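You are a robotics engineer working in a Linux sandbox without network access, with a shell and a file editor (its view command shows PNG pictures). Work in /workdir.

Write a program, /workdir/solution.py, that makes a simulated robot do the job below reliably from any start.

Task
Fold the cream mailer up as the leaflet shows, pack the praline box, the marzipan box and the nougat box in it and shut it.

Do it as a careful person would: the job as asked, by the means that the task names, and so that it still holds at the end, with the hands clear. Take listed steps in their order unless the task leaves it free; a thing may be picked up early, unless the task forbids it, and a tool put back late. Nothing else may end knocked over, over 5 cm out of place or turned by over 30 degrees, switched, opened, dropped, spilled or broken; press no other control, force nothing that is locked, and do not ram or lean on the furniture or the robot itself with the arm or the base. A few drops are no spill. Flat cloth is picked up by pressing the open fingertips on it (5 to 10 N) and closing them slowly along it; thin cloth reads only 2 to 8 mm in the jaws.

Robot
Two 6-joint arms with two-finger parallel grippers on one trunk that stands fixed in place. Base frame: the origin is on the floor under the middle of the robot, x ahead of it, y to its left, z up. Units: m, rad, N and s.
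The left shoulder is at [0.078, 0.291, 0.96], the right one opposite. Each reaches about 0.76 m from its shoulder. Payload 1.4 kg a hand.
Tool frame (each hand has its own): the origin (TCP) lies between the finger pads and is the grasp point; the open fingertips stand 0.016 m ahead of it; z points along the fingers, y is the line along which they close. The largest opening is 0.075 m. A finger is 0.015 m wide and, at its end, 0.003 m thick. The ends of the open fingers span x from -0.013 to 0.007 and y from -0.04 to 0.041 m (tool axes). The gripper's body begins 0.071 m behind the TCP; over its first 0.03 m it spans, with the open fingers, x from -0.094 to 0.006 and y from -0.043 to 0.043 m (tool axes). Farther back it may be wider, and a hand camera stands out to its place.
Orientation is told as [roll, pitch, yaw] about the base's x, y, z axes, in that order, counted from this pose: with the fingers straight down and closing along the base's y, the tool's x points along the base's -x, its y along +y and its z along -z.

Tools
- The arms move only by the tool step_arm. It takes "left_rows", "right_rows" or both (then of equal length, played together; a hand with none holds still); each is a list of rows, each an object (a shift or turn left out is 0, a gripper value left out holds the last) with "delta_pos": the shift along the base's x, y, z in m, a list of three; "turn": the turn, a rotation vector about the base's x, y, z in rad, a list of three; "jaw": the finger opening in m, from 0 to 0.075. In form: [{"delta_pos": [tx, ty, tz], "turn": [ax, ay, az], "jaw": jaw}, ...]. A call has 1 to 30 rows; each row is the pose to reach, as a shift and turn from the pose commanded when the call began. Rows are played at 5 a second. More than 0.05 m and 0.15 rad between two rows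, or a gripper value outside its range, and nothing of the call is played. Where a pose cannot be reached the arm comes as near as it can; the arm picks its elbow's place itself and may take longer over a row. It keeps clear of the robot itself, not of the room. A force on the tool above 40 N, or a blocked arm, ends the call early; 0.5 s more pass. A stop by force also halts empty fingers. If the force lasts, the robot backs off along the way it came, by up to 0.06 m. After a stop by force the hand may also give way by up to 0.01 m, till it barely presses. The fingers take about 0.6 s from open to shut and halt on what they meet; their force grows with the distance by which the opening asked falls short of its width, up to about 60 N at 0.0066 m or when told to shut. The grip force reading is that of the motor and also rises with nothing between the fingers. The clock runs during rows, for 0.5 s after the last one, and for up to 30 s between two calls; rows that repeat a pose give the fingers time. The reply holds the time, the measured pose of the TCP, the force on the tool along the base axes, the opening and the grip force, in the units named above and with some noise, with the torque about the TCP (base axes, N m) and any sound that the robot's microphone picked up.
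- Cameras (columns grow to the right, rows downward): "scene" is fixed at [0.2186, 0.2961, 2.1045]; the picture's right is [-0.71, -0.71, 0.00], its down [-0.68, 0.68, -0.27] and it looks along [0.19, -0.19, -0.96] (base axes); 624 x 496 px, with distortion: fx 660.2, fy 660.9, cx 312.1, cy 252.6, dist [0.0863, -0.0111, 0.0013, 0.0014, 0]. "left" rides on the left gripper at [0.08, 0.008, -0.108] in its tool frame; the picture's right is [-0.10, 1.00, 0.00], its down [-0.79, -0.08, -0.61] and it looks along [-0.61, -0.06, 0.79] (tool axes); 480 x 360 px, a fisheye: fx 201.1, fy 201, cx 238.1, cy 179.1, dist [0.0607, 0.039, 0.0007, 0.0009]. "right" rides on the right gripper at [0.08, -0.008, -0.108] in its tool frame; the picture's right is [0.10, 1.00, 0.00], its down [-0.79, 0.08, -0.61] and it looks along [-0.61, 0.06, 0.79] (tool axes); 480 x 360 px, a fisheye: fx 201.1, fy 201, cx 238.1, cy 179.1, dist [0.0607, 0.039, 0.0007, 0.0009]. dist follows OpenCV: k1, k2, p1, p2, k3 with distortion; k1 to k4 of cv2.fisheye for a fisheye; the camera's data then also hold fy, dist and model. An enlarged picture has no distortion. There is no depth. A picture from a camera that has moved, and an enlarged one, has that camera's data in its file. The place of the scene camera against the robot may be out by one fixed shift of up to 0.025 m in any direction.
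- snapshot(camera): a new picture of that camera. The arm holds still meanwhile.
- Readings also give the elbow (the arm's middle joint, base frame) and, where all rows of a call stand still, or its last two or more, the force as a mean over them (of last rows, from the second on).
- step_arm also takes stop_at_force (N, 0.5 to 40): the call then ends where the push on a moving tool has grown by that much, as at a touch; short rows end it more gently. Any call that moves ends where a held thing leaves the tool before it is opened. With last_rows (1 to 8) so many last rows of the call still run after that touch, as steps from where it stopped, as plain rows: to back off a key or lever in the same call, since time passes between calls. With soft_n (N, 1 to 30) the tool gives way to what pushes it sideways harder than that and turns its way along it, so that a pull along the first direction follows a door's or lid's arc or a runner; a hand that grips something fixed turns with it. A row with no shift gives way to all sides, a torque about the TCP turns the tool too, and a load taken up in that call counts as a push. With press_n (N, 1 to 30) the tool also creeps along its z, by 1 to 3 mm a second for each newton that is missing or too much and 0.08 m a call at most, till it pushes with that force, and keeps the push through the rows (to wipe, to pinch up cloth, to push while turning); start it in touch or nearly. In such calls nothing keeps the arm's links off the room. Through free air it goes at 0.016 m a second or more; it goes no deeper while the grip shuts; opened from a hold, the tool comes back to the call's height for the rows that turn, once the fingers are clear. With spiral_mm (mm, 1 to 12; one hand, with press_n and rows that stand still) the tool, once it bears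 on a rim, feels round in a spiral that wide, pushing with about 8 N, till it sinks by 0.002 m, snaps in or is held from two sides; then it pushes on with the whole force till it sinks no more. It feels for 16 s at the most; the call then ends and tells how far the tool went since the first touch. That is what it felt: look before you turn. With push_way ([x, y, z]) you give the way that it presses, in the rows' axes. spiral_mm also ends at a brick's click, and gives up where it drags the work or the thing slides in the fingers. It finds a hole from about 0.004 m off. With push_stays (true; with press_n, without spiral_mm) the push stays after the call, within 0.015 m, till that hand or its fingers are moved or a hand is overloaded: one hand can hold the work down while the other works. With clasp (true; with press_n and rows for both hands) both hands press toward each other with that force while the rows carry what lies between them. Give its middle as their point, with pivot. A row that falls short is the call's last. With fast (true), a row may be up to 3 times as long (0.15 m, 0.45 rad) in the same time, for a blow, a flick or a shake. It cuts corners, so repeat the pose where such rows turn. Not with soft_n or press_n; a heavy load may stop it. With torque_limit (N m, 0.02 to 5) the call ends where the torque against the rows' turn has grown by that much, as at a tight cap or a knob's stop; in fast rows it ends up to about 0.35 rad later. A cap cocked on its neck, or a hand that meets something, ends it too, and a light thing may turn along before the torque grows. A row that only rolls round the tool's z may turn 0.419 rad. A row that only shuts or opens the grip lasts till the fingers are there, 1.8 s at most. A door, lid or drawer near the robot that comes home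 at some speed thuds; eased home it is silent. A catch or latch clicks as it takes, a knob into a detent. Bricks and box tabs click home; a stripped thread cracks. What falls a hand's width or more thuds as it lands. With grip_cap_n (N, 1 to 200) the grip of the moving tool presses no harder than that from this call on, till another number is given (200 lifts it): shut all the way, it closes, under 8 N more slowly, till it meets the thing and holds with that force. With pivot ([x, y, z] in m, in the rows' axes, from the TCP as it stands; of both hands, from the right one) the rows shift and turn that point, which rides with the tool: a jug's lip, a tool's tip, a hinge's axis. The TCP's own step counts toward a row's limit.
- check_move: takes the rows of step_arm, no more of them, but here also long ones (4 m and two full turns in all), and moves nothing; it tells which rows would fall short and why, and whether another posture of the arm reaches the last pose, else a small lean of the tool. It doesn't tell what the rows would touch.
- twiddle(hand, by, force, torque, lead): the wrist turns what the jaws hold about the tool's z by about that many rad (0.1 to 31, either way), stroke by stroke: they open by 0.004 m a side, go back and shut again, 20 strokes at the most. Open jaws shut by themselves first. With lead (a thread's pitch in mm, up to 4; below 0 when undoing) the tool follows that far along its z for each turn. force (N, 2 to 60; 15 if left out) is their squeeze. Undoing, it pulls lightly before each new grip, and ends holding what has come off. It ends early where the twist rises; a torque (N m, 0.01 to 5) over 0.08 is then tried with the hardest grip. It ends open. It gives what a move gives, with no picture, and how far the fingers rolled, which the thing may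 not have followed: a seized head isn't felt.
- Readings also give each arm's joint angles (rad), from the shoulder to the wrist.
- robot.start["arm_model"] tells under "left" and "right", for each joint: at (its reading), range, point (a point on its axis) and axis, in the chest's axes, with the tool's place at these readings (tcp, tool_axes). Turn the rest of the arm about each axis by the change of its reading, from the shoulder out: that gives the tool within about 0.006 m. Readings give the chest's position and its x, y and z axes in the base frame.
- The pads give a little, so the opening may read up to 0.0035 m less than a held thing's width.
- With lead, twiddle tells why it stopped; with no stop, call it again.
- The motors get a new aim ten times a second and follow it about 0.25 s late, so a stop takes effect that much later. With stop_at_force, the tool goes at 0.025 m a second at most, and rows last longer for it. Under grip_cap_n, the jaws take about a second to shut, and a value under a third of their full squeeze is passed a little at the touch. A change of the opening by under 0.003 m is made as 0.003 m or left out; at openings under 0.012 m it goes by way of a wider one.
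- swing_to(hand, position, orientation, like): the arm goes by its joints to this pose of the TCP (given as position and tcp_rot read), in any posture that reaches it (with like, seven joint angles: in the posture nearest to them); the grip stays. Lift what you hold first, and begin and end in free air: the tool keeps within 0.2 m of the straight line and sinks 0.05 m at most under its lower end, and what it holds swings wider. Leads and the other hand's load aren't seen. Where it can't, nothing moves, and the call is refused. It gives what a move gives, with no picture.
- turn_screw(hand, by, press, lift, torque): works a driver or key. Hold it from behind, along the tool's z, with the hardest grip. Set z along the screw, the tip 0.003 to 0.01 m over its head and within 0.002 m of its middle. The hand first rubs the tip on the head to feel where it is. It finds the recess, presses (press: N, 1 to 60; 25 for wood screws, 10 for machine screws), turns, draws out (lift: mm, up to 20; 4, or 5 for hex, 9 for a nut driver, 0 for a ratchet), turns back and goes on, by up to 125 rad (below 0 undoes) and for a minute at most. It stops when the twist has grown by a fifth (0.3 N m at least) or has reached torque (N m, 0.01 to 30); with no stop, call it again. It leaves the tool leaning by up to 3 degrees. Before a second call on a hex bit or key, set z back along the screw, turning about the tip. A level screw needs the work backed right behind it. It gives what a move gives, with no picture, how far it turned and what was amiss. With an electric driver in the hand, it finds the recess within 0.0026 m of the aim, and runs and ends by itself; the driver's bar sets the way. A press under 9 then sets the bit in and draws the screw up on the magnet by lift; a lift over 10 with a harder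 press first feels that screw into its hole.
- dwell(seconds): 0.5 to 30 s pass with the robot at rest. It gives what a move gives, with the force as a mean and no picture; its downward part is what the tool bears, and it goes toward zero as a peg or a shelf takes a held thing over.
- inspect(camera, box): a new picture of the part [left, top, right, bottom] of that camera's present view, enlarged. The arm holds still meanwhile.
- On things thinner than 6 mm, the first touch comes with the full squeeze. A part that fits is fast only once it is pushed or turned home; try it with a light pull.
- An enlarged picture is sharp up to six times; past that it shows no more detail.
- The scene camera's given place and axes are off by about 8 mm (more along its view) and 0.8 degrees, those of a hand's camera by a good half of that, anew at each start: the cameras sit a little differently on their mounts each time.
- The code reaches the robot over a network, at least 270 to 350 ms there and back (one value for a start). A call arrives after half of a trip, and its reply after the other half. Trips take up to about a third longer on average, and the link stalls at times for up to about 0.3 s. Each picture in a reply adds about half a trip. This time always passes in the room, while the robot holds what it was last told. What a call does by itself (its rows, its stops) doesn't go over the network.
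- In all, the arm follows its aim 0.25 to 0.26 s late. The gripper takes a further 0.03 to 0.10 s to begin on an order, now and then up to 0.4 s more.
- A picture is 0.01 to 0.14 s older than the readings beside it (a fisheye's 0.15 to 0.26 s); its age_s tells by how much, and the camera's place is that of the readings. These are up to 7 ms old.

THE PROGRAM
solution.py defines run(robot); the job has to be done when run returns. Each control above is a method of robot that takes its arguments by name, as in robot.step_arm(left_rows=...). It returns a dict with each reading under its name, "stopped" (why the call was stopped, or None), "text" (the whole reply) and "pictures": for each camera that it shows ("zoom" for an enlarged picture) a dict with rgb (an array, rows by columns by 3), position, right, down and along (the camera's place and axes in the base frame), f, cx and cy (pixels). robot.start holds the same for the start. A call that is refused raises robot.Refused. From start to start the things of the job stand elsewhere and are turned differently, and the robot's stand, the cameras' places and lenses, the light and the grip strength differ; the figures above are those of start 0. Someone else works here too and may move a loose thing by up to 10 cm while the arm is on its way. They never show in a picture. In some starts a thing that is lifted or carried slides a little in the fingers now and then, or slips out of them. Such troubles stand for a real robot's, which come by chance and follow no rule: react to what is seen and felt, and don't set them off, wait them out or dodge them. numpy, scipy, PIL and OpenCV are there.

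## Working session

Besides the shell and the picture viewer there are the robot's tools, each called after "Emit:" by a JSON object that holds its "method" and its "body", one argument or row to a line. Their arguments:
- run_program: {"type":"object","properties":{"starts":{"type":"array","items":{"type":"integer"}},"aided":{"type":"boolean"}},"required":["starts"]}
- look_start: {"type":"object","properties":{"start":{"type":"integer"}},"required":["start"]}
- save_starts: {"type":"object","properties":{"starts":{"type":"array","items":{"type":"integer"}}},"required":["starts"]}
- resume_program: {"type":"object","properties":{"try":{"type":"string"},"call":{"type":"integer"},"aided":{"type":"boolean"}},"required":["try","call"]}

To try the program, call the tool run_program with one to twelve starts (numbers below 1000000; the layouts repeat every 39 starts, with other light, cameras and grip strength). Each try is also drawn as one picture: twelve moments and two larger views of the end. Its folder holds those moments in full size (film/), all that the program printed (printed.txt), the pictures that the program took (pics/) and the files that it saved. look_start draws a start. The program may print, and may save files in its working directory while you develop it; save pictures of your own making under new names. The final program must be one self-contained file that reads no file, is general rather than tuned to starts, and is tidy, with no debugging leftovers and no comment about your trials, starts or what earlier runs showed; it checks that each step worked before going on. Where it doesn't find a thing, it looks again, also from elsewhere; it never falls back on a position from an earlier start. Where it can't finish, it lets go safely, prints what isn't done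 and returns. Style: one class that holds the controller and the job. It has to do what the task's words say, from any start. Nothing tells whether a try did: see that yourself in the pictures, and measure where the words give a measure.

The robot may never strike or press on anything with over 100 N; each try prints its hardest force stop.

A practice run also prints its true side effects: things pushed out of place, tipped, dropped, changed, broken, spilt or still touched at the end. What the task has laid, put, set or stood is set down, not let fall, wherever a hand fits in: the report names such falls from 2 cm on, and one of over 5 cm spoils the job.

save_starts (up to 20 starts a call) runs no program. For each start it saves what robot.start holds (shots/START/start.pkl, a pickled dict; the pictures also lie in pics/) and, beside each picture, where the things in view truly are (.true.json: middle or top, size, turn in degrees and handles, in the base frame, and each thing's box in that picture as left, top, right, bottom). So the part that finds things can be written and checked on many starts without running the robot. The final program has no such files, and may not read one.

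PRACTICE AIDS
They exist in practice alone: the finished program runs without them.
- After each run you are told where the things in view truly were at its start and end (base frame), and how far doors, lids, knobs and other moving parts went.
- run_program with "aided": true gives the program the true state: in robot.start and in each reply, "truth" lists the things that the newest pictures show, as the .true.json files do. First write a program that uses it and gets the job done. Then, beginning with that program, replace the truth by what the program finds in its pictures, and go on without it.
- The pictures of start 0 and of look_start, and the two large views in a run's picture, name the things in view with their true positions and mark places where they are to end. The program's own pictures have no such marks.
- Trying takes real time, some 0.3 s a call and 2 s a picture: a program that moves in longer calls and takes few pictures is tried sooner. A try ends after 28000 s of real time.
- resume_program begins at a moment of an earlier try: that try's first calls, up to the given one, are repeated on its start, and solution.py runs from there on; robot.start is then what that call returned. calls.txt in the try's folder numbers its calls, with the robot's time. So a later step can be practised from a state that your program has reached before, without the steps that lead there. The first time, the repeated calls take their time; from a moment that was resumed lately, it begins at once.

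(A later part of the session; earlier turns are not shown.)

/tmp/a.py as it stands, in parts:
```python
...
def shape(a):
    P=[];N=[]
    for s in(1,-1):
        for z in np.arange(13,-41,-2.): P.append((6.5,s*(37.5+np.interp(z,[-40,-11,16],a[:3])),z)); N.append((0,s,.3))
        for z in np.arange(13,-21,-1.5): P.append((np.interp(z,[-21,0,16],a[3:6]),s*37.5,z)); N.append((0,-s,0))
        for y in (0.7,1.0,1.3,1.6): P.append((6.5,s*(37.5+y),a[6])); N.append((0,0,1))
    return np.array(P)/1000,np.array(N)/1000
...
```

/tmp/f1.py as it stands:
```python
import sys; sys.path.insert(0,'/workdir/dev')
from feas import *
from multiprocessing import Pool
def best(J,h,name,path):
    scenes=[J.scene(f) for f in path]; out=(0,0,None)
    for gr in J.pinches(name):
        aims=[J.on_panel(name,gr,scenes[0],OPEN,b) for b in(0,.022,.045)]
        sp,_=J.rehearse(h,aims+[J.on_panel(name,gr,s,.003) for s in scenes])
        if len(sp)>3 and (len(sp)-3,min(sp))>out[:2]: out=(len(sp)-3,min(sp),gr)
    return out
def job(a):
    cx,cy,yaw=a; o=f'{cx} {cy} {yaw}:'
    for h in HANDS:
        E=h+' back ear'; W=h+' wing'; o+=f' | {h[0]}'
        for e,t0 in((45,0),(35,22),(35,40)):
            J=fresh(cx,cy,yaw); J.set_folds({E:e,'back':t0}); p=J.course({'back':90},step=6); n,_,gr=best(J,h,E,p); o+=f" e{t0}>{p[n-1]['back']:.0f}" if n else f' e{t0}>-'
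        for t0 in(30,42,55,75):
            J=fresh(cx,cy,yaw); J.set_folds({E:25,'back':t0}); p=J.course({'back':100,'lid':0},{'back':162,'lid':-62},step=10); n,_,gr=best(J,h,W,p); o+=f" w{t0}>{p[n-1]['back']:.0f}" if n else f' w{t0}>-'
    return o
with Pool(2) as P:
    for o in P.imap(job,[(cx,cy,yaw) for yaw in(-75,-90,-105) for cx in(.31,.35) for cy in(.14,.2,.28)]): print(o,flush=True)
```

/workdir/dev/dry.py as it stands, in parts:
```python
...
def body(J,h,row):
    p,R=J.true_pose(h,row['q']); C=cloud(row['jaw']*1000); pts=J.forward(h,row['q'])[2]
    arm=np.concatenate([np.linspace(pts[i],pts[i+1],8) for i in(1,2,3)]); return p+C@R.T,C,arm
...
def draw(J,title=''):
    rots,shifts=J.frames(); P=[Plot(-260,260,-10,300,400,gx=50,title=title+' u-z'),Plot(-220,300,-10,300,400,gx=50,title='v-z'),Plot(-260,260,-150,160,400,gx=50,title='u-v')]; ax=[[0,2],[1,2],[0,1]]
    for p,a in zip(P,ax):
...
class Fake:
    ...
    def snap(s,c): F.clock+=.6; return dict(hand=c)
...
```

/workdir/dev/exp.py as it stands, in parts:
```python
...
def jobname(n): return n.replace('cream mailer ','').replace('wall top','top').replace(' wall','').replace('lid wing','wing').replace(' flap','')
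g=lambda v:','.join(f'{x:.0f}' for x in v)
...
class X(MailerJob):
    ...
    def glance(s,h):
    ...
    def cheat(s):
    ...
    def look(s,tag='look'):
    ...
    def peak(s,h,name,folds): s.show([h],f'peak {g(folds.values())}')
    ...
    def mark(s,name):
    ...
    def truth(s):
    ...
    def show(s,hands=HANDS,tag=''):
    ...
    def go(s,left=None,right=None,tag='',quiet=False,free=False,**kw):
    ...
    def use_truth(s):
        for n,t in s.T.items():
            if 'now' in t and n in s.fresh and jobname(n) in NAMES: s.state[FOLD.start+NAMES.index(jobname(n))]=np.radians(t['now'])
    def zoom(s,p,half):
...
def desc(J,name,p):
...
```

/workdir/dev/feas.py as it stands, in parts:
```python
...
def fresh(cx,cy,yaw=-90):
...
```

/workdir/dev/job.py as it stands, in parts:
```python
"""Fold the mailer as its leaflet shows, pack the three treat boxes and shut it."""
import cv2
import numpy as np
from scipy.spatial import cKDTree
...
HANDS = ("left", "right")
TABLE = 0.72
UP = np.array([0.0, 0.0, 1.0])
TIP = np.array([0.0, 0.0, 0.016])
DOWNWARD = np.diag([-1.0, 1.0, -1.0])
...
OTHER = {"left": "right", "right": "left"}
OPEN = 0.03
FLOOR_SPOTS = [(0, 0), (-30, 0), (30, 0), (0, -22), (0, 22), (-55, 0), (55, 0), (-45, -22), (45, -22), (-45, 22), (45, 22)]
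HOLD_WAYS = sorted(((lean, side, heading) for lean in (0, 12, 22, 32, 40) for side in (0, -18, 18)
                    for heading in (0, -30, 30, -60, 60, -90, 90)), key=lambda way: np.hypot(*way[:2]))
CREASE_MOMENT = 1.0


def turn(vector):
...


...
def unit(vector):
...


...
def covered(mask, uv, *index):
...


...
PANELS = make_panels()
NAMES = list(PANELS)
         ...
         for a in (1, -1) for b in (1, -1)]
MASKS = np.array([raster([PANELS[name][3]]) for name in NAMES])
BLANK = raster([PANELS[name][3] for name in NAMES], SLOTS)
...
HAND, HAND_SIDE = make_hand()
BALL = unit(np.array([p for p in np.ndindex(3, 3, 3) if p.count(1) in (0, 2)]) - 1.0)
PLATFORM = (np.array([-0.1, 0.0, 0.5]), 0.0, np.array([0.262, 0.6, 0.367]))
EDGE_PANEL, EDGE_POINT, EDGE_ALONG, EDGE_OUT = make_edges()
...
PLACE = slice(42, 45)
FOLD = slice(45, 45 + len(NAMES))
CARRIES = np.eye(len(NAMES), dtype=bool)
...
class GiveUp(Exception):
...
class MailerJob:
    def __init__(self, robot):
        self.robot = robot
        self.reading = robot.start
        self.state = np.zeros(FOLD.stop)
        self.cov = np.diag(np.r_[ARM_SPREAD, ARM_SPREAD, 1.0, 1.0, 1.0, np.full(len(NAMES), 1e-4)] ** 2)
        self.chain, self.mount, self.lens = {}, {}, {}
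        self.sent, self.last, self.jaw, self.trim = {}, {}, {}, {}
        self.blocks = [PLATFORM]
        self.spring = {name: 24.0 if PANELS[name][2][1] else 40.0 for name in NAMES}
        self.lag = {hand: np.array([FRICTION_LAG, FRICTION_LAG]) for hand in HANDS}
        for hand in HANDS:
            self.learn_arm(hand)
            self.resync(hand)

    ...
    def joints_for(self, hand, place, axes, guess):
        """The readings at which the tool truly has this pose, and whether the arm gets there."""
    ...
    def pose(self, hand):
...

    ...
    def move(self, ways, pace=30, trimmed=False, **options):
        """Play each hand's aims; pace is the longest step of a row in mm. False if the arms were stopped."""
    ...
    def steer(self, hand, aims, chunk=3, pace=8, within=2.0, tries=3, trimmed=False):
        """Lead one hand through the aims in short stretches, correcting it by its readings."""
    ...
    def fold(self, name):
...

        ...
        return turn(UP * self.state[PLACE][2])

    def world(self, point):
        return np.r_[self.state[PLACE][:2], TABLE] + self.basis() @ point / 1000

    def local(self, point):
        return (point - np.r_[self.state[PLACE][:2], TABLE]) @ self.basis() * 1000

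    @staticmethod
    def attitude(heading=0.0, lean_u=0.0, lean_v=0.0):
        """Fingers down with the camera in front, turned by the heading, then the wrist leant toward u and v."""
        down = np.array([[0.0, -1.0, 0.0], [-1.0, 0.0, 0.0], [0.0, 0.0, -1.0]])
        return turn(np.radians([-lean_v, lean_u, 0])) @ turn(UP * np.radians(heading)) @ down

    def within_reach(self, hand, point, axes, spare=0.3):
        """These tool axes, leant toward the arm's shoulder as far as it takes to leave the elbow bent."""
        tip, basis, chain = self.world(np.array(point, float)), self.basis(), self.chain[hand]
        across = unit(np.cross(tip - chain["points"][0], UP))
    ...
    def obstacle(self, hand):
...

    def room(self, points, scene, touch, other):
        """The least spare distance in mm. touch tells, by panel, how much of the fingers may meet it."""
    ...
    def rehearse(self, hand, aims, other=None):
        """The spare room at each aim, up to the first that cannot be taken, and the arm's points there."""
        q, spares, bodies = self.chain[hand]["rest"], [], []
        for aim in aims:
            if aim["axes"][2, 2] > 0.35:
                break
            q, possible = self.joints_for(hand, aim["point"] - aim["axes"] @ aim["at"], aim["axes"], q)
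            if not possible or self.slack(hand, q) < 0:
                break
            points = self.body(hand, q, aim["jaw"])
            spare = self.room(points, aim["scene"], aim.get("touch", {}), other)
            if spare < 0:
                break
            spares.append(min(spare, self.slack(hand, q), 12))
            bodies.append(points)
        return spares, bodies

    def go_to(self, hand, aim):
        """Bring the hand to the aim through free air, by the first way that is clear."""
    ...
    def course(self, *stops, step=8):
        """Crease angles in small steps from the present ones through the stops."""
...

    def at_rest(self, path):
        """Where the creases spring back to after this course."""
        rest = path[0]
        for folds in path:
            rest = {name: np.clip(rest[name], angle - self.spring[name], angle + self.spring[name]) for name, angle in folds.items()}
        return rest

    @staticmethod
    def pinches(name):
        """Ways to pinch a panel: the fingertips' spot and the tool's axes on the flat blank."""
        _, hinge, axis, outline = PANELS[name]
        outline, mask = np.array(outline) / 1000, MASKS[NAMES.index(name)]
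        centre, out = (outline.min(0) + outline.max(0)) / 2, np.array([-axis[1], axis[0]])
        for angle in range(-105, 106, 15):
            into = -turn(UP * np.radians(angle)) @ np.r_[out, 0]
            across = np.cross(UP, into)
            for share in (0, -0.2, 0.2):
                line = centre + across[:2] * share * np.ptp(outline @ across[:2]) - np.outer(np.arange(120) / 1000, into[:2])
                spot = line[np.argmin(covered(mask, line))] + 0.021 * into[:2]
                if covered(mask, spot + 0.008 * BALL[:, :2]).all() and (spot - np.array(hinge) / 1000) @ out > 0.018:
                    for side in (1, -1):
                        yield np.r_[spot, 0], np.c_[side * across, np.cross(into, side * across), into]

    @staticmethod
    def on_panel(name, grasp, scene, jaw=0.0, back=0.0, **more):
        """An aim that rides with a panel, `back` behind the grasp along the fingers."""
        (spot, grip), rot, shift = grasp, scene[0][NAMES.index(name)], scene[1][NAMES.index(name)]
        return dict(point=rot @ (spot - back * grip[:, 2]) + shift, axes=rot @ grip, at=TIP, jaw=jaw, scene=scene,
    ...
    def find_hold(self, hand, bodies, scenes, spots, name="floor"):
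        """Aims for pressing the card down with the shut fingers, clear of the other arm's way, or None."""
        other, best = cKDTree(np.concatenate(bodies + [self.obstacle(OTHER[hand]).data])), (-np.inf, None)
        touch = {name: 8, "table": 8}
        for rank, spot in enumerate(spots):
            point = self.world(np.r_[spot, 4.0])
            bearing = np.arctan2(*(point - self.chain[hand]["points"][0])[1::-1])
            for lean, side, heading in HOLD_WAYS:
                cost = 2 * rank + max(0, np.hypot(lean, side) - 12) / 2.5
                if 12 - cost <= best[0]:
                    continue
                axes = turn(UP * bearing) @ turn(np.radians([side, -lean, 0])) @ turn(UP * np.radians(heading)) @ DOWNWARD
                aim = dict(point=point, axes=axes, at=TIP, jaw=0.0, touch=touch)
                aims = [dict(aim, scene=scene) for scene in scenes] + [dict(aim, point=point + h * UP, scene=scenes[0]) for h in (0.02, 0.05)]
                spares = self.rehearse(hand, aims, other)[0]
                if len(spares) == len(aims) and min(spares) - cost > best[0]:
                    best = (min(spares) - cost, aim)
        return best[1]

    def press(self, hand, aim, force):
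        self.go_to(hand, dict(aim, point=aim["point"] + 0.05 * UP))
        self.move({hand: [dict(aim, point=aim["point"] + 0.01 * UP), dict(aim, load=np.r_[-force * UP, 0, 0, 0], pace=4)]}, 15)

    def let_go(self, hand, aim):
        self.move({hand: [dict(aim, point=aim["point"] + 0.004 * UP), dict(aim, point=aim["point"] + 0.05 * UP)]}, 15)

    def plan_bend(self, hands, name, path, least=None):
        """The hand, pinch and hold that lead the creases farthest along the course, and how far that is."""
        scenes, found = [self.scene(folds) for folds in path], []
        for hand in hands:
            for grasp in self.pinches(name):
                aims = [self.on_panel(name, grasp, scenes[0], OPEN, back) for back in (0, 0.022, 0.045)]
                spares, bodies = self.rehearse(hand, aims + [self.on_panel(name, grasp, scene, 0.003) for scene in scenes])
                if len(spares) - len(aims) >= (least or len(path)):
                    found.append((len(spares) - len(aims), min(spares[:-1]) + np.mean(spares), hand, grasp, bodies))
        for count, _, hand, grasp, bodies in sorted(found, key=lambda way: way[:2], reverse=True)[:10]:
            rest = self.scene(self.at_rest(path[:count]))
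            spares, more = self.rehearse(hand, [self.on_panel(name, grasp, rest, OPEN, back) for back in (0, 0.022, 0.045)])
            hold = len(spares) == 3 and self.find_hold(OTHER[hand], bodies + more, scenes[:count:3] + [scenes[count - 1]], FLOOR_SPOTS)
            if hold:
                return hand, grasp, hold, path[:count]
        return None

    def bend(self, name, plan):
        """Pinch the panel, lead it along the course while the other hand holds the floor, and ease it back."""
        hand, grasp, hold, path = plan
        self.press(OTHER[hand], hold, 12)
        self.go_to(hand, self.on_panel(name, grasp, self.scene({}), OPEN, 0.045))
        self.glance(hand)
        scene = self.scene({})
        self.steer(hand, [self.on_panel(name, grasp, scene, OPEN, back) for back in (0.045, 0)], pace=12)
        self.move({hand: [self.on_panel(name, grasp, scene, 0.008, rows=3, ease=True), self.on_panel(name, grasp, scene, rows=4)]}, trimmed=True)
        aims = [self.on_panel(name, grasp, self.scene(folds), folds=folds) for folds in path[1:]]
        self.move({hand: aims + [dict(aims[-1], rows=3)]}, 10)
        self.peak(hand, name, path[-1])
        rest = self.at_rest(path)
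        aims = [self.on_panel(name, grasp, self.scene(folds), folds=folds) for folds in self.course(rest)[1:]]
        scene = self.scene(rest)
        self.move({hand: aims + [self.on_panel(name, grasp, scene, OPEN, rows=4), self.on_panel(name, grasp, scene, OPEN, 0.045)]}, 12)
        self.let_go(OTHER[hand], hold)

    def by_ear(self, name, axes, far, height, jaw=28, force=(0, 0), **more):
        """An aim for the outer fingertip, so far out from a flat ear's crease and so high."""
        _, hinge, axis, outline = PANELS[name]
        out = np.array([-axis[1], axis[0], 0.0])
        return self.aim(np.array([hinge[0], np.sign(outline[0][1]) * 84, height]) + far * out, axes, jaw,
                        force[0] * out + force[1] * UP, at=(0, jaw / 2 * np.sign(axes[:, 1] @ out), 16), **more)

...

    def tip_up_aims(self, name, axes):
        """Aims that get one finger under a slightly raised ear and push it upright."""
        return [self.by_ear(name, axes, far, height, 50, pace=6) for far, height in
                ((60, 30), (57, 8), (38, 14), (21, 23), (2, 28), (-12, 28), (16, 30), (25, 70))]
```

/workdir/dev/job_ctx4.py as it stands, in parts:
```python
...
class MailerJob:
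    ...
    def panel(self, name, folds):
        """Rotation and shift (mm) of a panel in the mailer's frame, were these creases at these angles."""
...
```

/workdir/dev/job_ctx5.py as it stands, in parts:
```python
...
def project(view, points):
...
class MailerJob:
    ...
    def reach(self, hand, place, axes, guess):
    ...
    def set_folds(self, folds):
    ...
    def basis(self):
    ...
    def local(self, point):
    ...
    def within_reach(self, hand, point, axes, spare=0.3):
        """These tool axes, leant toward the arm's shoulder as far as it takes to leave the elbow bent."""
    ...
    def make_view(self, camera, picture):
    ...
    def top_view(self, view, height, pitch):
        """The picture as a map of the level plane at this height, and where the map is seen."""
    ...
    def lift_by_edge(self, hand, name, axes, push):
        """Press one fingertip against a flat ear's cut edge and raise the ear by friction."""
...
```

```bash
cd /workdir; python3 - <<'E'
s=open('dev/job.py').read()
a=s.index("    def at_rest(self, path):"); b=s.index("    @staticmethod\n    def pinches")
s=s[:a]+'''    def at_rest(self, path):
        """Where the creases spring back to after this course."""
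        rests = {}
        for name in path[0]:
            rest, angles = self.rests[name], [folds[name] for folds in path]
            for far in sorted((min(angles), max(angles)), key=angles.index):
                if abs(far - rest) > ELASTIC:
                    way = np.sign(far - rest)
                    start = rest if rest * way < 0 else 0.0
                    rest = way * max(way * rest, way * (start + KEPT * (far - way * ELASTIC - start)))
            rests[name] = rest
        return rests

    def effort(self, name, aim, folds, rests, press):
        """The force and torque at a pinch that hold the creases bent and press the floor on the table."""
        (rots, shifts), point, rows, wanted = aim["scene"], aim["point"], [], []
        for k in np.flatnonzero(CARRIES[1:, NAMES.index(name)]) + 1:
            hinge, axis = rots[k] @ HINGES[k] + shifts[k], rots[k] @ AXES[k]
            rows.append(np.r_[np.cross(axis, point - hinge), axis] / 0.01)
            bent = folds.get(NAMES[k], self.fold(NAMES[k])) - rests.get(NAMES[k], self.rests[NAMES[k]])
            wanted.append(SPRING[k] * np.radians(bent) / 0.01)
        on_floor = np.block([[rots[0].T, np.zeros((3, 3))], [np.cross(rots[0].T, point - shifts[0]), rots[0].T]])
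        spread = np.array([2, 2, 2, 0.25, 0.5, 0.15])
        rows = np.r_[rows, on_floor / spread[:, None], np.eye(6)[3:] / 0.4]
        return np.linalg.lstsq(rows, np.r_[wanted, 0, 0, -press / spread[2], np.zeros(6)])[0]

'''+s[b:]
s=s.replace('''CREASE_MOMENT = 1.0
''','''ELASTIC = 11.0
KEPT = 0.6
''')
s=s.replace('''MASKS = np.array(''','''HINGES = np.array([np.r_[PANELS[name][1], 0] / 1000 for name in NAMES])
AXES = np.array([np.r_[PANELS[name][2], 0.0] for name in NAMES])
SPRING = np.array([2.4e-3 * np.ptp(np.array(PANELS[name][3]) @ PANELS[name][2]) for name in NAMES])
MASKS = np.array(''',1)
s=s.replace('''        self.spring = {name: 24.0 if PANELS[name][2][1] else 40.0 for name in NAMES}
''','''        self.rests = dict.fromkeys(NAMES, 0.0)
        self.held = {}
''')
a=s.index("    def press(self, hand, aim, force):"); b=s.index("    def by_ear(")
s=s[:a]+'''    def press(self, hand, aim, force):
        self.go_to(hand, dict(aim, point=aim["point"] + 0.05 * UP))
        self.move({hand: [dict(aim, point=aim["point"] + 0.01 * UP), dict(aim, load=np.r_[-force * UP, 0, 0, 0], pace=4)]}, 15)

    def let_go(self, *hands):
        """Take pressing fingers off the card."""
        tips = {hand: place + axes @ TIP for hand in hands for place, axes in [self.pose(hand)]}
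        self.move({hand: [dict(point=tip + 0.004 * UP), dict(point=tip + 0.05 * UP)] for hand, tip in tips.items()}, 15)

    def plan_pinch(self, hands, name, path, least=None, other=None):
        """Ways to lead the creases along the course by this panel, the farthest and roomiest first."""
        scenes, found = [self.scene(folds) for folds in path], []
        for hand in hands:
            for grasp in self.pinches(name):
                aims = [self.on_panel(name, grasp, scenes[0], OPEN, back) for back in (0, 0.022, 0.045)]
                aims += [self.on_panel(name, grasp, scene, 0.003) for scene in scenes]
                spares, bodies = self.rehearse(hand, aims, other)
                if len(spares) - 3 >= (least or len(path)):
                    found.append((len(spares) - 3, min(spares[:-1]) + np.mean(spares), hand, grasp, bodies))
        for count, _, hand, grasp, bodies in sorted(found, key=lambda way: way[:2], reverse=True)[:10]:
            rest = self.scene(self.at_rest(path[:count]))
            spares, more = self.rehearse(hand, [self.on_panel(name, grasp, rest, OPEN, back) for back in (0, 0.022, 0.045)], other)
            if len(spares) == 3:
                yield hand, grasp, path[:count], bodies + more, scenes[:count:3] + [scenes[count - 1]]

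    def plan_bend(self, hands, name, path, least=None):
        for hand, grasp, path, bodies, scenes in self.plan_pinch(hands, name, path, least):
            hold = self.find_hold(OTHER[hand], bodies, scenes, FLOOR_SPOTS)
            if hold:
                return hand, grasp, hold, path
        return None

    def take(self, hand, name, grasp):
        self.go_to(hand, self.on_panel(name, grasp, self.scene({}), OPEN, 0.045))
        self.glance(hand)
        scene = self.scene({})
        self.steer(hand, [self.on_panel(name, grasp, scene, OPEN, back) for back in (0.045, 0)], pace=12)
        self.move({hand: [self.on_panel(name, grasp, scene, 0.008, rows=3, ease=True), self.on_panel(name, grasp, scene, rows=4)]}, trimmed=True)
        self.held[hand] = name, grasp

    def lead(self, hand, path, press=0.0, hold=0):
        """Lead the creases along the course by the pinched panel."""
        (name, grasp), aims = self.held[hand], []
        for count, folds in enumerate(path, 1):
            aim = self.on_panel(name, grasp, self.scene(folds), folds=folds)
            aims.append(dict(aim, load=self.effort(name, aim, folds, self.at_rest(path[:count]), press)))
        self.rests.update(self.at_rest(path))
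        return self.move({hand: aims + [dict(aims[-1], rows=2 + 5 * hold)]}, 10)

    def release(self, hand):
        """Ease the creases back to where they rest, and let go."""
        name, grasp = self.held[hand]
        self.lead(hand, self.course({NAMES[k]: self.rests[NAMES[k]] for k in np.flatnonzero(CARRIES[1:, NAMES.index(name)]) + 1}))
        scene = self.scene({})
        self.move({hand: [self.on_panel(name, grasp, scene, OPEN, rows=4), self.on_panel(name, grasp, scene, OPEN, 0.045)]}, 12)
        del self.held[hand]

    def bend(self, name, plan, press=0.0, hold=0):
        """Pinch the panel, lead it along the course while the other hand holds the floor, and ease it back."""
        hand, grasp, holder, path = plan
        self.press(OTHER[hand], holder, 12)
        self.take(hand, name, grasp)
        self.lead(hand, path, press, hold)
        self.peak(hand, name, path[-1])
        self.release(hand)
        self.let_go(OTHER[hand])

    # ---- sliding the flat blank ----

    def leeway(self, places):
        """For each place of the blank, how far it keeps from the things round it, in mm."""
        points = (EDGE_POINT[::4, 0] + 1j * EDGE_POINT[::4, 1]) * np.exp(1j * places[:, 2:]) + places[:, :2] @ [[1], [1j]]
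        spare = (points.real.mean(1) - self.table_edge - 0.02) * 1000
        for centre, yaw, half in self.blocks:
            near = (points - centre[:2] @ [1, 1j]) * np.exp(-1j * yaw)
            spare = np.minimum(spare, np.maximum(np.abs(near.real) - half[0], np.abs(near.imag) - half[1]).min(1) * 1000)
        return spare

    def route(self, goal):
        """Places in small steps from the blank's present one to the goal, round what is in the way."""
        start, best = self.state[PLACE].copy(), (np.inf, None)
        start[2] = goal[2] + (start[2] - goal[2] + np.pi) % (2 * np.pi) - np.pi
        parts = np.linspace(0, 1, 13)[1:, None]
        for *shift, share in [(0, 0, 0.5)] + list(product(np.arange(-0.12, 0.121, 0.04), np.arange(-0.08, 0.161, 0.04), (0, 0.25, 0.5, 0.75, 1))):
            via = np.r_[(start[:2] + goal[:2]) / 2 + shift, start[2] + share * (goal[2] - start[2])]
            places = np.r_[[start], start + parts * (via - start), via + parts * (goal - via)]
            length = np.cumsum(np.r_[0, np.linalg.norm(np.diff(places, axis=0) * (1, 1, 0.15), axis=1)])
            if length[-1] < best[0]:
                spare = self.leeway(places)
                cost = length[-1] + 0.02 * np.maximum(min(25, spare[0], spare[-1]) - 3 - spare, 0).max()
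                steps = np.linspace(0, length[-1], 2 + int(length[-1] / 0.012))
                if cost < best[0]:
                    best = (cost, np.array([np.interp(steps, length, column) for column in places.T]).T)
        return best[1]

    def slide(self, places, force=8.0):
        """Press the blank with both hands and draw it along as many of the places as they can follow."""
        spots = np.stack(np.meshgrid(np.arange(-0.2, 0.21, 0.02), np.arange(-0.1, 0.27, 0.02)), -1).reshape(-1, 2)
        spots = spots[covered(BLANK, spots[:, None] + 0.016 * BALL[:, :2]).all(1)] @ [1, 1j]
        tracks = spots * np.exp(1j * places[:, 2:]) + places[:, :2] @ [[1], [1j]]
        strain = {}
        for hand in HANDS:
            far = np.abs(tracks - self.chain[hand]["points"][0][:2] @ [1, 1j])
            strain[hand] = np.max([(far - 0.44) / 0.16, (0.32 - far) / 0.08, (max(0.28, self.table_edge + 0.02) + 0.03 - tracks.real) / 0.03], 0)
        apart = tracks[:, :, None] - tracks[:, None]
        worst = np.maximum(np.maximum(strain["left"][:, :, None], strain["right"][:, None]),
                           np.maximum((0.25 - np.abs(apart)) / 0.07, (0.2 - apart.imag) / 0.08))
        worst = np.maximum.accumulate(worst)
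        count = np.sum(worst.min((1, 2)) < 1)
        if count < 2:
            raise GiveUp("the hands cannot both reach the blank")
        picks, ways = np.unravel_index(worst[count - 1].argmin(), worst.shape[1:]), {}
        for hand, pick in zip(HANDS, picks):
            track = np.c_[tracks[:count, pick].real, tracks[:count, pick].imag, np.full(count, TABLE + 0.004)]
            ways[hand] = [dict(point=point, axes=self.leant(hand, point), at=TIP, jaw=0.0,
                               load=np.r_[force * (0.4 * unit(step) - UP), 0, 0, 0])
                          for point, step in zip(track, np.gradient(track, axis=0) + 1e-9)]
        for hand in sorted(HANDS, key=lambda hand: -self.obstacle(OTHER[hand]).query(ways[hand][0]["point"] + 0.1 * UP)[0]):
            self.go_to(hand, dict(ways[hand][0], point=ways[hand][0]["point"] + 0.04 * UP, load=np.zeros(6)))
        self.move({hand: [dict(way[0], point=way[0]["point"] + 0.01 * UP, load=np.zeros(6), rows=3),
                          dict(way[0], load=np.r_[-force * UP, 0, 0, 0], rows=4)] for hand, way in ways.items()})
        self.move({hand: way + [dict(way[-1], rows=2), dict(way[-1], load=np.r_[-force * UP, 0, 0, 0], rows=2)]
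                   for hand, way in ways.items()})
        self.let_go(*HANDS)
        self.state[PLACE] = places[count - 1]

    def leant(self, hand, point):
        """Fingers down, with the wrist leant toward the shoulder by as much as the distance asks."""
        way = point - self.chain[hand]["points"][0]
        lean = np.interp(np.hypot(*way[:2]), (0.4, 0.48, 0.62), (0, 8, 36))
        return turn(UP * np.arctan2(way[1], way[0])) @ turn(np.radians([0, -lean, 0])) @ DOWNWARD

'''+s[b:]
s=s.replace("import cv2\n","from itertools import product\n\nimport cv2\n",1)
s=s.replace("        self.held = {}\n","        self.held = {}\n        self.table_edge = 0.31\n")
s=s.replace('''    def tip_up_aims(self, name, axes):
        """Aims that get one finger under a slightly raised ear and push it upright."""
        return [self.by_ear(name, axes, far, height, 50, pace=6) for far, height in
                ((60, 30), (57, 8), (38, 14), (21, 23), (2, 28), (-12, 28), (16, 30), (25, 70))]''','''    def tip_up_aims(self, name, axes, last=6):
        """Aims that get one finger under a slightly raised ear and push it up."""
        return [self.by_ear(name, axes, far, height, 50, pace=6) for far, height in
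                ((60, 30), (57, 8), (38, 14), (21, 23), (last, 27), (40, 22), (50, 25), (55, 70))]''')
open('dev/job.py','w').write(s)
s=open('dev/exp.py').read()
s=s.replace("s.state[FOLD.start+NAMES.index(jobname(n))]=np.radians(t['now'])","s.state[FOLD.start+NAMES.index(jobname(n))]=np.radians(t['now']); s.rests[jobname(n)]=s.rests[jobname(n)] if any(CARRIES[NAMES.index(jobname(n)),NAMES.index(v[0])] for v in s.held.values()) else t['now']")
open('dev/exp.py','w').write(s)
E
python3 -c "
import pickle; L=pickle.load(open('/workdir/dev/layouts.pkl','rb'))
for s in range(39):
    m=L[s]['cream mailer']; b=L[s].get('treats board'); print(s,m['centre'][:2],m['yaw'],b and (b['centre'][:2],b['yaw']),end=' | ')
"; ls shots/12/pics
```

```text
0 [0.488, 0.235] -97.0 ([0.532, -0.196], 34.0) | 1 [0.374, 0.106] -78.0 ([0.397, -0.261], 157.0) | 2 [0.453, 0.248] -25.0 None | 3 [0.276, 0.195] -80.0 ([0.313, -0.181], 131.0) | 4 [0.373, 0.062] -87.0 ([0.424, -0.307], 49.0) | 5 [0.335, 0.194] 140.0 ([0.329, -0.24], 115.0) | 6 [0.441, 0.096] -92.0 None | 7 [0.475, 0.051] 22.0 ([0.469, -0.25], -146.0) | 8 [0.441, 0.087] -48.0 ([0.505, -0.228], -156.0) | 9 [0.355, 0.099] -40.0 ([0.358, -0.289], 133.0) | 10 [0.426, 0.111] -84.0 None | 11 [0.437, 0.21] -94.0 ([0.477, -0.199], -16.0) | 12 [0.421, 0.167] -84.0 None | 13 [0.336, 0.145] -99.0 ([0.399, -0.249], 59.0) | 14 [0.388, 0.213] -70.0 None | 15 [0.381, 0.242] -18.0 None | 16 [0.434, 0.056] -74.0 None | 17 [0.322, 0.081] -73.0 ([0.472, -0.257], 91.0) | 18 [0.487, 0.182] -52.0 ([0.442, -0.256], 59.0) | 19 [0.438, 0.0] -62.0 None | 20 [0.41, 0.233] -14.0 None | 21 [0.377, 0.048] -16.0 ([0.518, -0.248], 121.0) | 22 [0.361, 0.277] -42.0 None | 23 [0.426, 0.114] -80.0 ([0.448, -0.231], -20.0) | 24 [0.495, 0.314] 42.0 None | 25 [0.428, 0.168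] -36.0 None | 26 [0.32, 0.248] -82.0 None | 27 [0.398, 0.166] -59.0 None | 28 [0.397, 0.241] -155.0 ([0.372, -0.138], -177.0) | 29 [0.382, 0.129] -100.0 ([0.564, -0.129], 164.0) | 30 [0.438, 0.148] -67.0 None | 31 [0.488, 0.106] -31.0 None | 32 [0.403, 0.035] 24.0 ([0.551, -0.301], -39.0) | 33 [0.393, 0.125] 39.0 ([0.498, -0.302], -61.0) | 34 [0.485, 0.151] -119.0 ([0.483, -0.249], 90.0) | 35 [0.361, 0.108] -117.0 ([0.484, -0.278], -63.0) | 36 [0.385, 0.082] -69.0 ([0.521, -0.207], 4.0) | 37 [0.431, 0.091] -72.0 ([0.417, -0.261], -21.0) | 38 [0.401, 0.219] -77.0 None | 000_left.json
000_left.png
000_left.true.json
000_right.json
000_right.png
000_right.true.json
000_scene.json
000_scene.png
000_scene.true.json
```

View /workdir/shots/12/pics/000_scene.png

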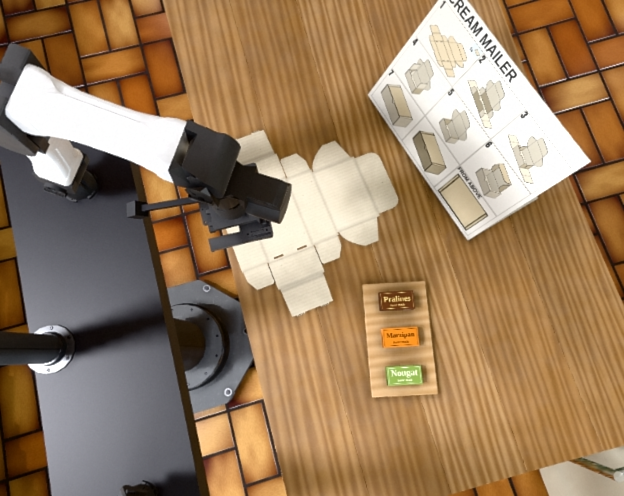

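```bash
cd /workdir; python3 - <<'E'
import pickle,sys,json
sys.path.insert(0,'dev')
from exp import *
L=pickle.load(open('/workdir/dev/layouts.pkl','rb'))
print({k:(v.get('centre'),v.get('yaw')) for k,v in L[12].items() if 'now' not in v})
st=pickle.load(open('shots/12/start.pkl','rb')); J=MailerJob(type('R',(),dict(start=st))); v=J.make_view('scene',st['pictures']['scene'])
c,seen,P=J.top_view(v,.72,.002); U=project(v,P)
for px in((400,338),(365,282),(425,282),(228,255),(260,385),(370,97),(468,238)):
    d=np.linalg.norm(U-px,axis=-1); print(px,P.reshape(-1,3)[d.argmin()]*1000)
E
```

```text
{'cream mailer': ([0.421, 0.167, 0.721], -84.0), 'praline box': ([0.623, -0.085, 0.739], -102.0), 'cream mailer inside': (None, -84.0), 'marzipan box': ([0.607, -0.161, 0.738], -102.0), 'nougat box': ([0.59, -0.237, 0.738], -102.0)}
(400, 338) [ 596. -180.  720.]
(365, 282) [560. -40. 720.]
(425, 282) [688. -78. 720.]
(228, 255) [276. 106. 720.]
(260, 385) [ 274. -190.  720.]
(370, 97) [706. 392. 720.]
(468, 238) [814.  -8. 720.]
```

```bash
cd /workdir; cat > solution.py <<'E'
import sys, re; sys.path.insert(0,'/workdir/dev')
from exp import *
def run(robot):
    J=X(robot,'/workdir/runs/021_start12/cal.pkl'); A=J.attitude; E='right back ear'; J.cheat()
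    J.table_edge=0.29; J.blocks=[PLATFORM,(np.array([.607,-.161,.72]),np.radians(-102),np.array([.12,.07,.03])),(np.array([.8,.19,.72]),np.radians(15),np.array([.04,.21,.3]))]
    goal=np.array([.35,.2,np.radians(-105)])
    for i in range(3):
        R=J.route(goal); err=(R[-1]-R[0])*[1000,1000,57.3]; print('to go',g(err),len(R))
        if np.hypot(*err[:2])<10 and abs(err[2])<4: break
        J.slide(R); J.look()
    J.mark('placed')
    ax=J.within_reach('right',(140,84,0),A(0,14,-10)); W=J.tip_up_aims(E,ax)
    B=[J.body('right',J.reach('right',a['point']-a['axes']@a['at'],a['axes'],J.chain['right']['rest']),.05) for a in W]
    H=J.find_hold('left',B,[J.scene({})],[(-60,84),(-40,84),(-72,84)],'back'); print(J.local(H['point']),np.degrees(np.arccos(-H['axes'][2,2])))
    J.press('left',H,18); J.go_to('right',J.by_ear(E,ax,59,25)); J.glance('right')
    J.lift_by_edge('right',E,ax,8); J.glance('right'); print(J.truth())
    if not J.dry and J.fold(E)<14: return
    W=J.tip_up_aims(E,ax); J.st('right',W[:2],'low'); J.go(W and None,W[2:5],trimmed=True,tag='up'); J.go(None,W[5:],quiet=True)
    if J.dry: J.set_folds({E:40}); J.rests[E]=40
    J.let_go('left'); J.look(); J.mark('ear')
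    p=J.plan_bend(['right'],E,J.course({'back':90,E:40},step=6),least=10); print(desc(J,E,p))
    if not p: return
    J.bend(E,p,2); J.look(); J.mark('s1')
    p=J.plan_bend(['right'],'right wing',J.course({'back':100,'lid':0},{'back':162,'lid':-62},step=6)); print(desc(J,'right wing',p))
    if not p: return
    h,gr,H,path=p
    J.press('left',H,12); J.take(h,'right wing',gr); J.show(); J.mark('wing')
    path=J.course({'back':100,'lid':0},{'back':162,'lid':-62},step=6)
    for i in range(0,len(path),4):
        J.lead(h,path[i:i+4],5); J.show([h],g(path[i:i+4][-1].values())+' ff '+g(J.last[h]['load'][:3]@J.basis())); J.snap('left')
    J.draw(); J.zoom((0,40,50),200)
    J.release(h); J.let_go('left'); J.look(); J.mark('back')
E
time python3 dev/dry.py 12
```

```text
to go -68,32,-21 9
to go 0,0,0 2
[placed] 23s
[-60.  84.   4.] 0.0
421,167,-84 
[ear] 74s
r [-0,40] up=74,26,62 [62,40] up=74,-43,52 hold 0,0 lean 12Traceback (most recent call last):
  File "/workdir/dev/dry.py", line 90, in <module>
    runpy.run_path('/workdir/solution.py')['run'](F); print('dry time',round(F.clock))
    ~~~~~~~~~~~~~~~~~~~~~~~~~~~~~~~~~~~~~~~~~~~~~^^^
  File "/workdir/solution.py", line 23, in run
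    J.bend(E,p,2); J.look(); J.mark('s1')
    ~~~~~~^^^^^^^
  File "/workdir/dev/job.py", line 881, in bend
    self.take(hand, name, grasp)
    ~~~~~~~~~^^^^^^^^^^^^^^^^^^^
TypeError: X.take() takes 2 positional arguments but 4 were given

real	0m6.071s
user	0m6.186s
sys	0m0.084s
```

```bash
cd /workdir; sed -i 's/def take(self, hand, name, grasp)/def pinch(self, hand, name, grasp)/; s/self.take(hand, name, grasp)/self.pinch(hand, name, grasp)/' dev/job.py; sed -i "s/J.take(h,/J.pinch(h,/" solution.py; cat > /tmp/f2.py <<'E'
import sys; sys.path.insert(0,'/workdir/dev')
from feas import *
from multiprocessing import Pool
exec(open('/tmp/f1.py').read().split('def job')[0])
def job(a):
    cx,cy,yaw=a; o=f'{cx} {cy} {yaw}:'; h='right'; E='right back ear'
    for e,e1 in((30,30),(35,35),(35,50),(40,40),(45,45),(45,25),(52,52),(52,25)):
        J=fresh(cx,cy,yaw); J.set_folds({E:e}); p=J.course({'back':90,E:e1},step=6); n,sp,gr=best(J,h,E,p); o+=f" e{e},{e1}>{p[n-1]['back']:.0f}(a{np.degrees(np.arctan2(-gr[1][1,2],-gr[1][0,2])):.0f},{gr[1][1,0]:.0f})" if n else f' e{e}>-'
    return o
with Pool(2) as P:
    for o in P.imap(job,[(cx,cy,yaw) for yaw in(-100,-105,-112) for cx in(.32,.35,.38) for cy in(.2,.27)]): print(o,flush=True)
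E
time OMP_NUM_THREADS=1 python3 /tmp/f2.py
```

```text
0.32 0.2 -100: e30>- e35,35>60(a15,-1) e35,50>66(a15,-1) e40,40>66(a15,-1) e45,45>90(a30,-1) e45,25>90(a30,-1) e52,52>72(a30,-1) e52,25>90(a30,-1)
0.32 0.27 -100: e30>- e35,35>60(a15,-1) e35,50>66(a15,-1) e40,40>66(a15,-1) e45,45>78(a30,-1) e45,25>72(a30,-1) e52,52>72(a15,-1) e52,25>66(a15,-1)
0.35 0.2 -100: e30>- e35,35>60(a15,-1) e35,50>66(a15,-1) e40,40>66(a15,-1) e45,45>78(a30,-1) e45,25>72(a30,-1) e52,52>72(a15,-1) e52,25>66(a15,-1)
0.35 0.27 -100: e30>- e35,35>60(a15,-1) e35,50>66(a15,-1) e40,40>66(a15,-1) e45,45>72(a15,-1) e45,25>66(a15,-1) e52,52>72(a15,-1) e52,25>66(a15,-1)
0.38 0.2 -100: e30>- e35,35>60(a15,-1) e35,50>66(a15,-1) e40,40>66(a15,-1) e45,45>72(a15,-1) e45,25>66(a15,-1) e52,52>72(a15,-1) e52,25>66(a15,-1)
0.38 0.27 -100: e30>- e35,35>60(a15,-1) e35,50>66(a15,-1) e40,40>66(a15,-1) e45,45>66(a15,-1) e45,25>60(a15,-1) e52,52>66(a15,-1) e52,25>54(a15,-1)
0.32 0.2 -105: e30>- e35,35>60(a15,-1) e35,50>60(a15,-1) e40,40>66(a15,-1) e45,45>72(a15,-1) e45,25>90(a30,-1) e52,52>66(a15,-1) e52,25>90(a30,-1)
0.32 0.27 -105: e30>- e35,35>60(a15,-1) e35,50>60(a15,-1) e40,40>66(a15,-1) e45,45>72(a15,-1) e45,25>90(a30,-1) e52,52>66(a15,-1) e52,25>90(a30,-1)
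0.35 0.2 -105: e30>- e35,35>60(a15,-1) e35,50>66(a15,-1) e40,40>66(a15,-1) e45,45>90(a30,-1) e45,25>90(a30,-1) e52,52>90(a30,-1) e52,25>90(a30,-1)
0.35 0.27 -105: e30>- e35,35>60(a15,-1) e35,50>66(a15,-1) e40,40>66(a15,-1) e45,45>90(a30,-1) e45,25>90(a30,-1) e52,52>72(a15,-1) e52,25>66(a15,-1)
0.38 0.2 -105: e30>- e35,35>60(a15,-1) e35,50>66(a15,-1) e40,40>66(a15,-1) e45,45>78(a30,-1) e45,25>72(a30,-1) e52,52>72(a15,-1) e52,25>66(a15,-1)
0.38 0.27 -105: e30>- e35,35>60(a15,-1) e35,50>66(a15,-1) e40,40>66(a15,-1) e45,45>72(a15,-1) e45,25>66(a15,-1) e52,52>72(a15,-1) e52,25>66(a15,-1)
0.32 0.2 -112: e30>- e35,35>48(a15,-1) e35,50>42(a15,-1) e40,40>42(a15,-1) e45,45>54(a30,-1) e45,25>72(a30,-1) e52,52>54(a30,-1) e52,25>66(a15,-1)
0.32 0.27 -112: e30>- e35,35>48(a15,-1) e35,50>42(a15,-1) e40,40>42(a15,-1) e45,45>54(a30,-1) e45,25>72(a30,-1) e52,52>54(a30,-1) e52,25>66(a15,-1)
0.35 0.2 -112: e30>- e35,35>60(a15,-1) e35,50>66(a15,-1) e40,40>66(a15,-1) e45,45>78(a30,-1) e45,25>90(a30,-1) e52,52>72(a15,-1) e52,25>90(a30,-1)
0.35 0.27 -112: e30>- e35,35>60(a15,-1) e35,50>66(a15,-1) e40,40>66(a15,-1) e45,45>78(a30,-1) e45,25>90(a30,-1) e52,52>72(a15,-1) e52,25>90(a30,-1)
0.38 0.2 -112: e30>- e35,35>60(a15,-1) e35,50>66(a15,-1) e40,40>66(a15,-1) e45,45>90(a30,-1) e45,25>90(a30,-1) e52,52>90(a30,-1) e52,25>90(a30,-1)
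0.38 0.27 -112: e30>- e35,35>60(a15,-1) e35,50>66(a15,-1) e40,40>66(a15,-1) e45,45>90(a30,-1) e45,25>90(a30,-1) e52,52>90(a30,-1) e52,25>90(a30,-1)
real	0m32.286s
user	1m3.344s
sys	0m0.132s
```

```bash
cd /workdir; python3 - <<'E'
s=open('solution.py').read()
a=s.index("    p=J.plan_bend(['right'],E"); b=s.index("    h,gr,H,path=p")
s=s[:a]+'''    for i in range(3):
        p=J.fold('back')>20 and J.plan_bend(['right'],'right wing',J.course({'back':100,'lid':0},{'back':162,'lid':-62},step=6))
        if p: break
        p=J.plan_bend(['right'],E,J.course({'back':90,E:min(J.fold(E),35)},step=6),least=8); print(desc(J,E,p))
        if not p: return
        J.bend(E,p,2,3); J.look(); J.mark(f's{i}')
    print(desc(J,'right wing',p))
'''+s[b:]
s=s.replace("W=J.tip_up_aims(E,ax); J.st","W=J.tip_up_aims(E,ax,2); J.st").replace("{E:40}); J.rests[E]=40","{E:43}); J.rests[E]=43")
open('solution.py','w').write(s)
E
time python3 dev/dry.py 12
```

```text
to go -68,32,-21 9
to go 0,0,0 2
[placed] 23s
[-60.  84.   4.] 0.0
421,167,-84 
[ear] 74s
r [-0,43] up=71,26,66 [62,38] up=77,-40,51 hold 0,0 lean 12
[s0] 120s
r [31,43] up=63,13,76 [90,35] up=71,-50,50 hold -30,-0 lean 12
[s1] 165s
r [47,43] up=63,-10,77 [90,35] up=71,-50,50 hold -30,-0 lean 12
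[s2] 209s
r [47,43] up=87,34,37 [90,35] up=87,-0,50 hold -30,-0 lean 12
   run:29 pinch:856 (7 rows) right table -16@7
   run:29 pinch:857 (7 rows) right table -16@3
[wing] 227s
   run:32 lead:867 (9 rows) right table -16@1
   run:32 lead:867 (10 rows) right table -9@1
   run:32 lead:867 (8 rows) right table -7@7
   run:32 lead:867 (6 rows) right table -20@5
   run:32 lead:867 (6 rows) right table -41@5, right~right outer -1@5
   run:32 lead:867 (3 rows) right table -47@2, right~right outer -4@2, right~right top -1@2
   release:872 lead:867 (21 rows) right table -47@1, right~right outer -4@1, right~right top -1@1
   run:34 release:874 (10 rows) right table -3@4
[back] 267s
dry time 267
real	1m10.804s
user	1m10.613s
sys	0m0.111s
```

```bash
cd /workdir; cat > /tmp/f3.py <<'E'
import sys; sys.path.insert(0,'/workdir/dev')
from feas import *
import time
J=fresh(.35,.2,-105); E='right back ear'
for t0 in(31,45):
    J.set_folds({E:43,'back':t0}); J.rests.update({E:43,'back':t0})
    p=J.course({'back':100,'lid':0},{'back':162,'lid':-62},step=6); print(J.at_rest(p)); t=time.time()
    for h,gr,path,B,S in J.plan_pinch(['right'],'right wing',p):
        print(t0,g(gr[0]*1000),g(gr[1][:,2]*100),g(gr[1][:,0]*100),round(time.time()-t,1)); H=J.find_hold('left',B,S,FLOOR_SPOTS+[(-40,-40),(-50,-75),(-110,-20)]); print(H and g(J.local(H['point'])),round(time.time()-t,1))
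E
python3 /tmp/f3.py
```

```text
{'back': np.float64(90.6), 'lid': np.float64(-30.599999999999998)}
31 114,191,0 -97,-26,0 26,-97,0 0.5
-40,-40,4 6.8
31 115,154,0 -87,-50,0 50,-87,0 6.8
-40,-40,4 12.6
31 106,190,0 -87,-50,0 50,-87,0 12.6
-40,-40,4 17.7
31 115,175,0 -87,-50,0 50,-87,0 17.7
-40,-40,4 22.9
{'back': np.float64(90.6), 'lid': np.float64(-30.599999999999998)}
45 115,175,0 -87,-50,0 50,-87,0 0.5
-40,-40,4 5.6
45 106,190,0 -87,-50,0 50,-87,0 5.6
-40,-40,4 10.6
45 115,154,0 -87,-50,0 50,-87,0 10.6
-40,-40,4 16.0
45 119,160,0 -71,-71,0 71,-71,0 16.0
-40,-40,4 21.4
45 114,191,0 -97,-26,0 26,-97,0 21.4
-40,-40,4 26.9
45 119,183,0 -71,-71,0 71,-71,0 26.9
-40,-40,4 32.3
```

```bash
cd /workdir; python3 - <<'E'
s=open('dev/job.py').read()
s=s.replace("FLOOR_SPOTS = [(0, 0), (-30, 0), (30, 0), (0, -22), (0, 22), (-55, 0), (55, 0), (-45, -22), (45, -22), (-45, 22), (45, 22)]",
"FLOOR_SPOTS = sorted(product((0, -30, 30, -60, 60), (0, -22, 22, -42, 42)), key=lambda spot: np.hypot(*spot))")
s=s.replace('''            if aim["axes"][2, 2] > 0.35:
                break
            q, possible''','''            place = aim["point"] - aim["axes"] @ aim["at"]
            glove = place + (HAND + aim["jaw"] * HAND_SIDE) @ aim["axes"].T
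            if aim["axes"][2, 2] > 0.35 or self.room(glove, aim["scene"], aim.get("touch", {}), other) < 0:
                break
            q, possible''').replace('''self.joints_for(hand, aim["point"] - aim["axes"] @ aim["at"], aim["axes"], q)
            if not possible or''','''self.joints_for(hand, place, aim["axes"], q)
            if not possible or''')
s=s.replace("cost = 2 * rank + max(0, np.hypot(lean, side) - 12) / 2.5","cost = np.linalg.norm(np.subtract(spot, spots[0])) / 8 + max(0, np.hypot(lean, side) - 12) / 2.5").replace("for rank, spot in enumerate(spots):","for spot in spots:")
s=s.replace("aims = [dict(aim, scene=scene) for scene in scenes] + [dict","aims = [dict(aim, scene=scene) for scene in scenes[::-1]] + [dict")
open('dev/job.py','w').write(s)
E
time python3 dev/dry.py 12
```

```text
to go -68,32,-21 9
to go 0,0,0 2
[placed] 23s
[-60.  84.   4.] 0.0
421,167,-84 
[ear] 74s
r [-0,43] up=71,26,66 [62,38] up=77,-40,51 hold 0,0 lean 12
[s0] 120s
r [31,0] up=97,22,13 [162,-62] up=97,-4,25 hold -30,-42 lean 22
[wing] 139s
[back] 181s
dry time 181
real	0m12.633s
user	0m12.657s
sys	0m0.130s
```

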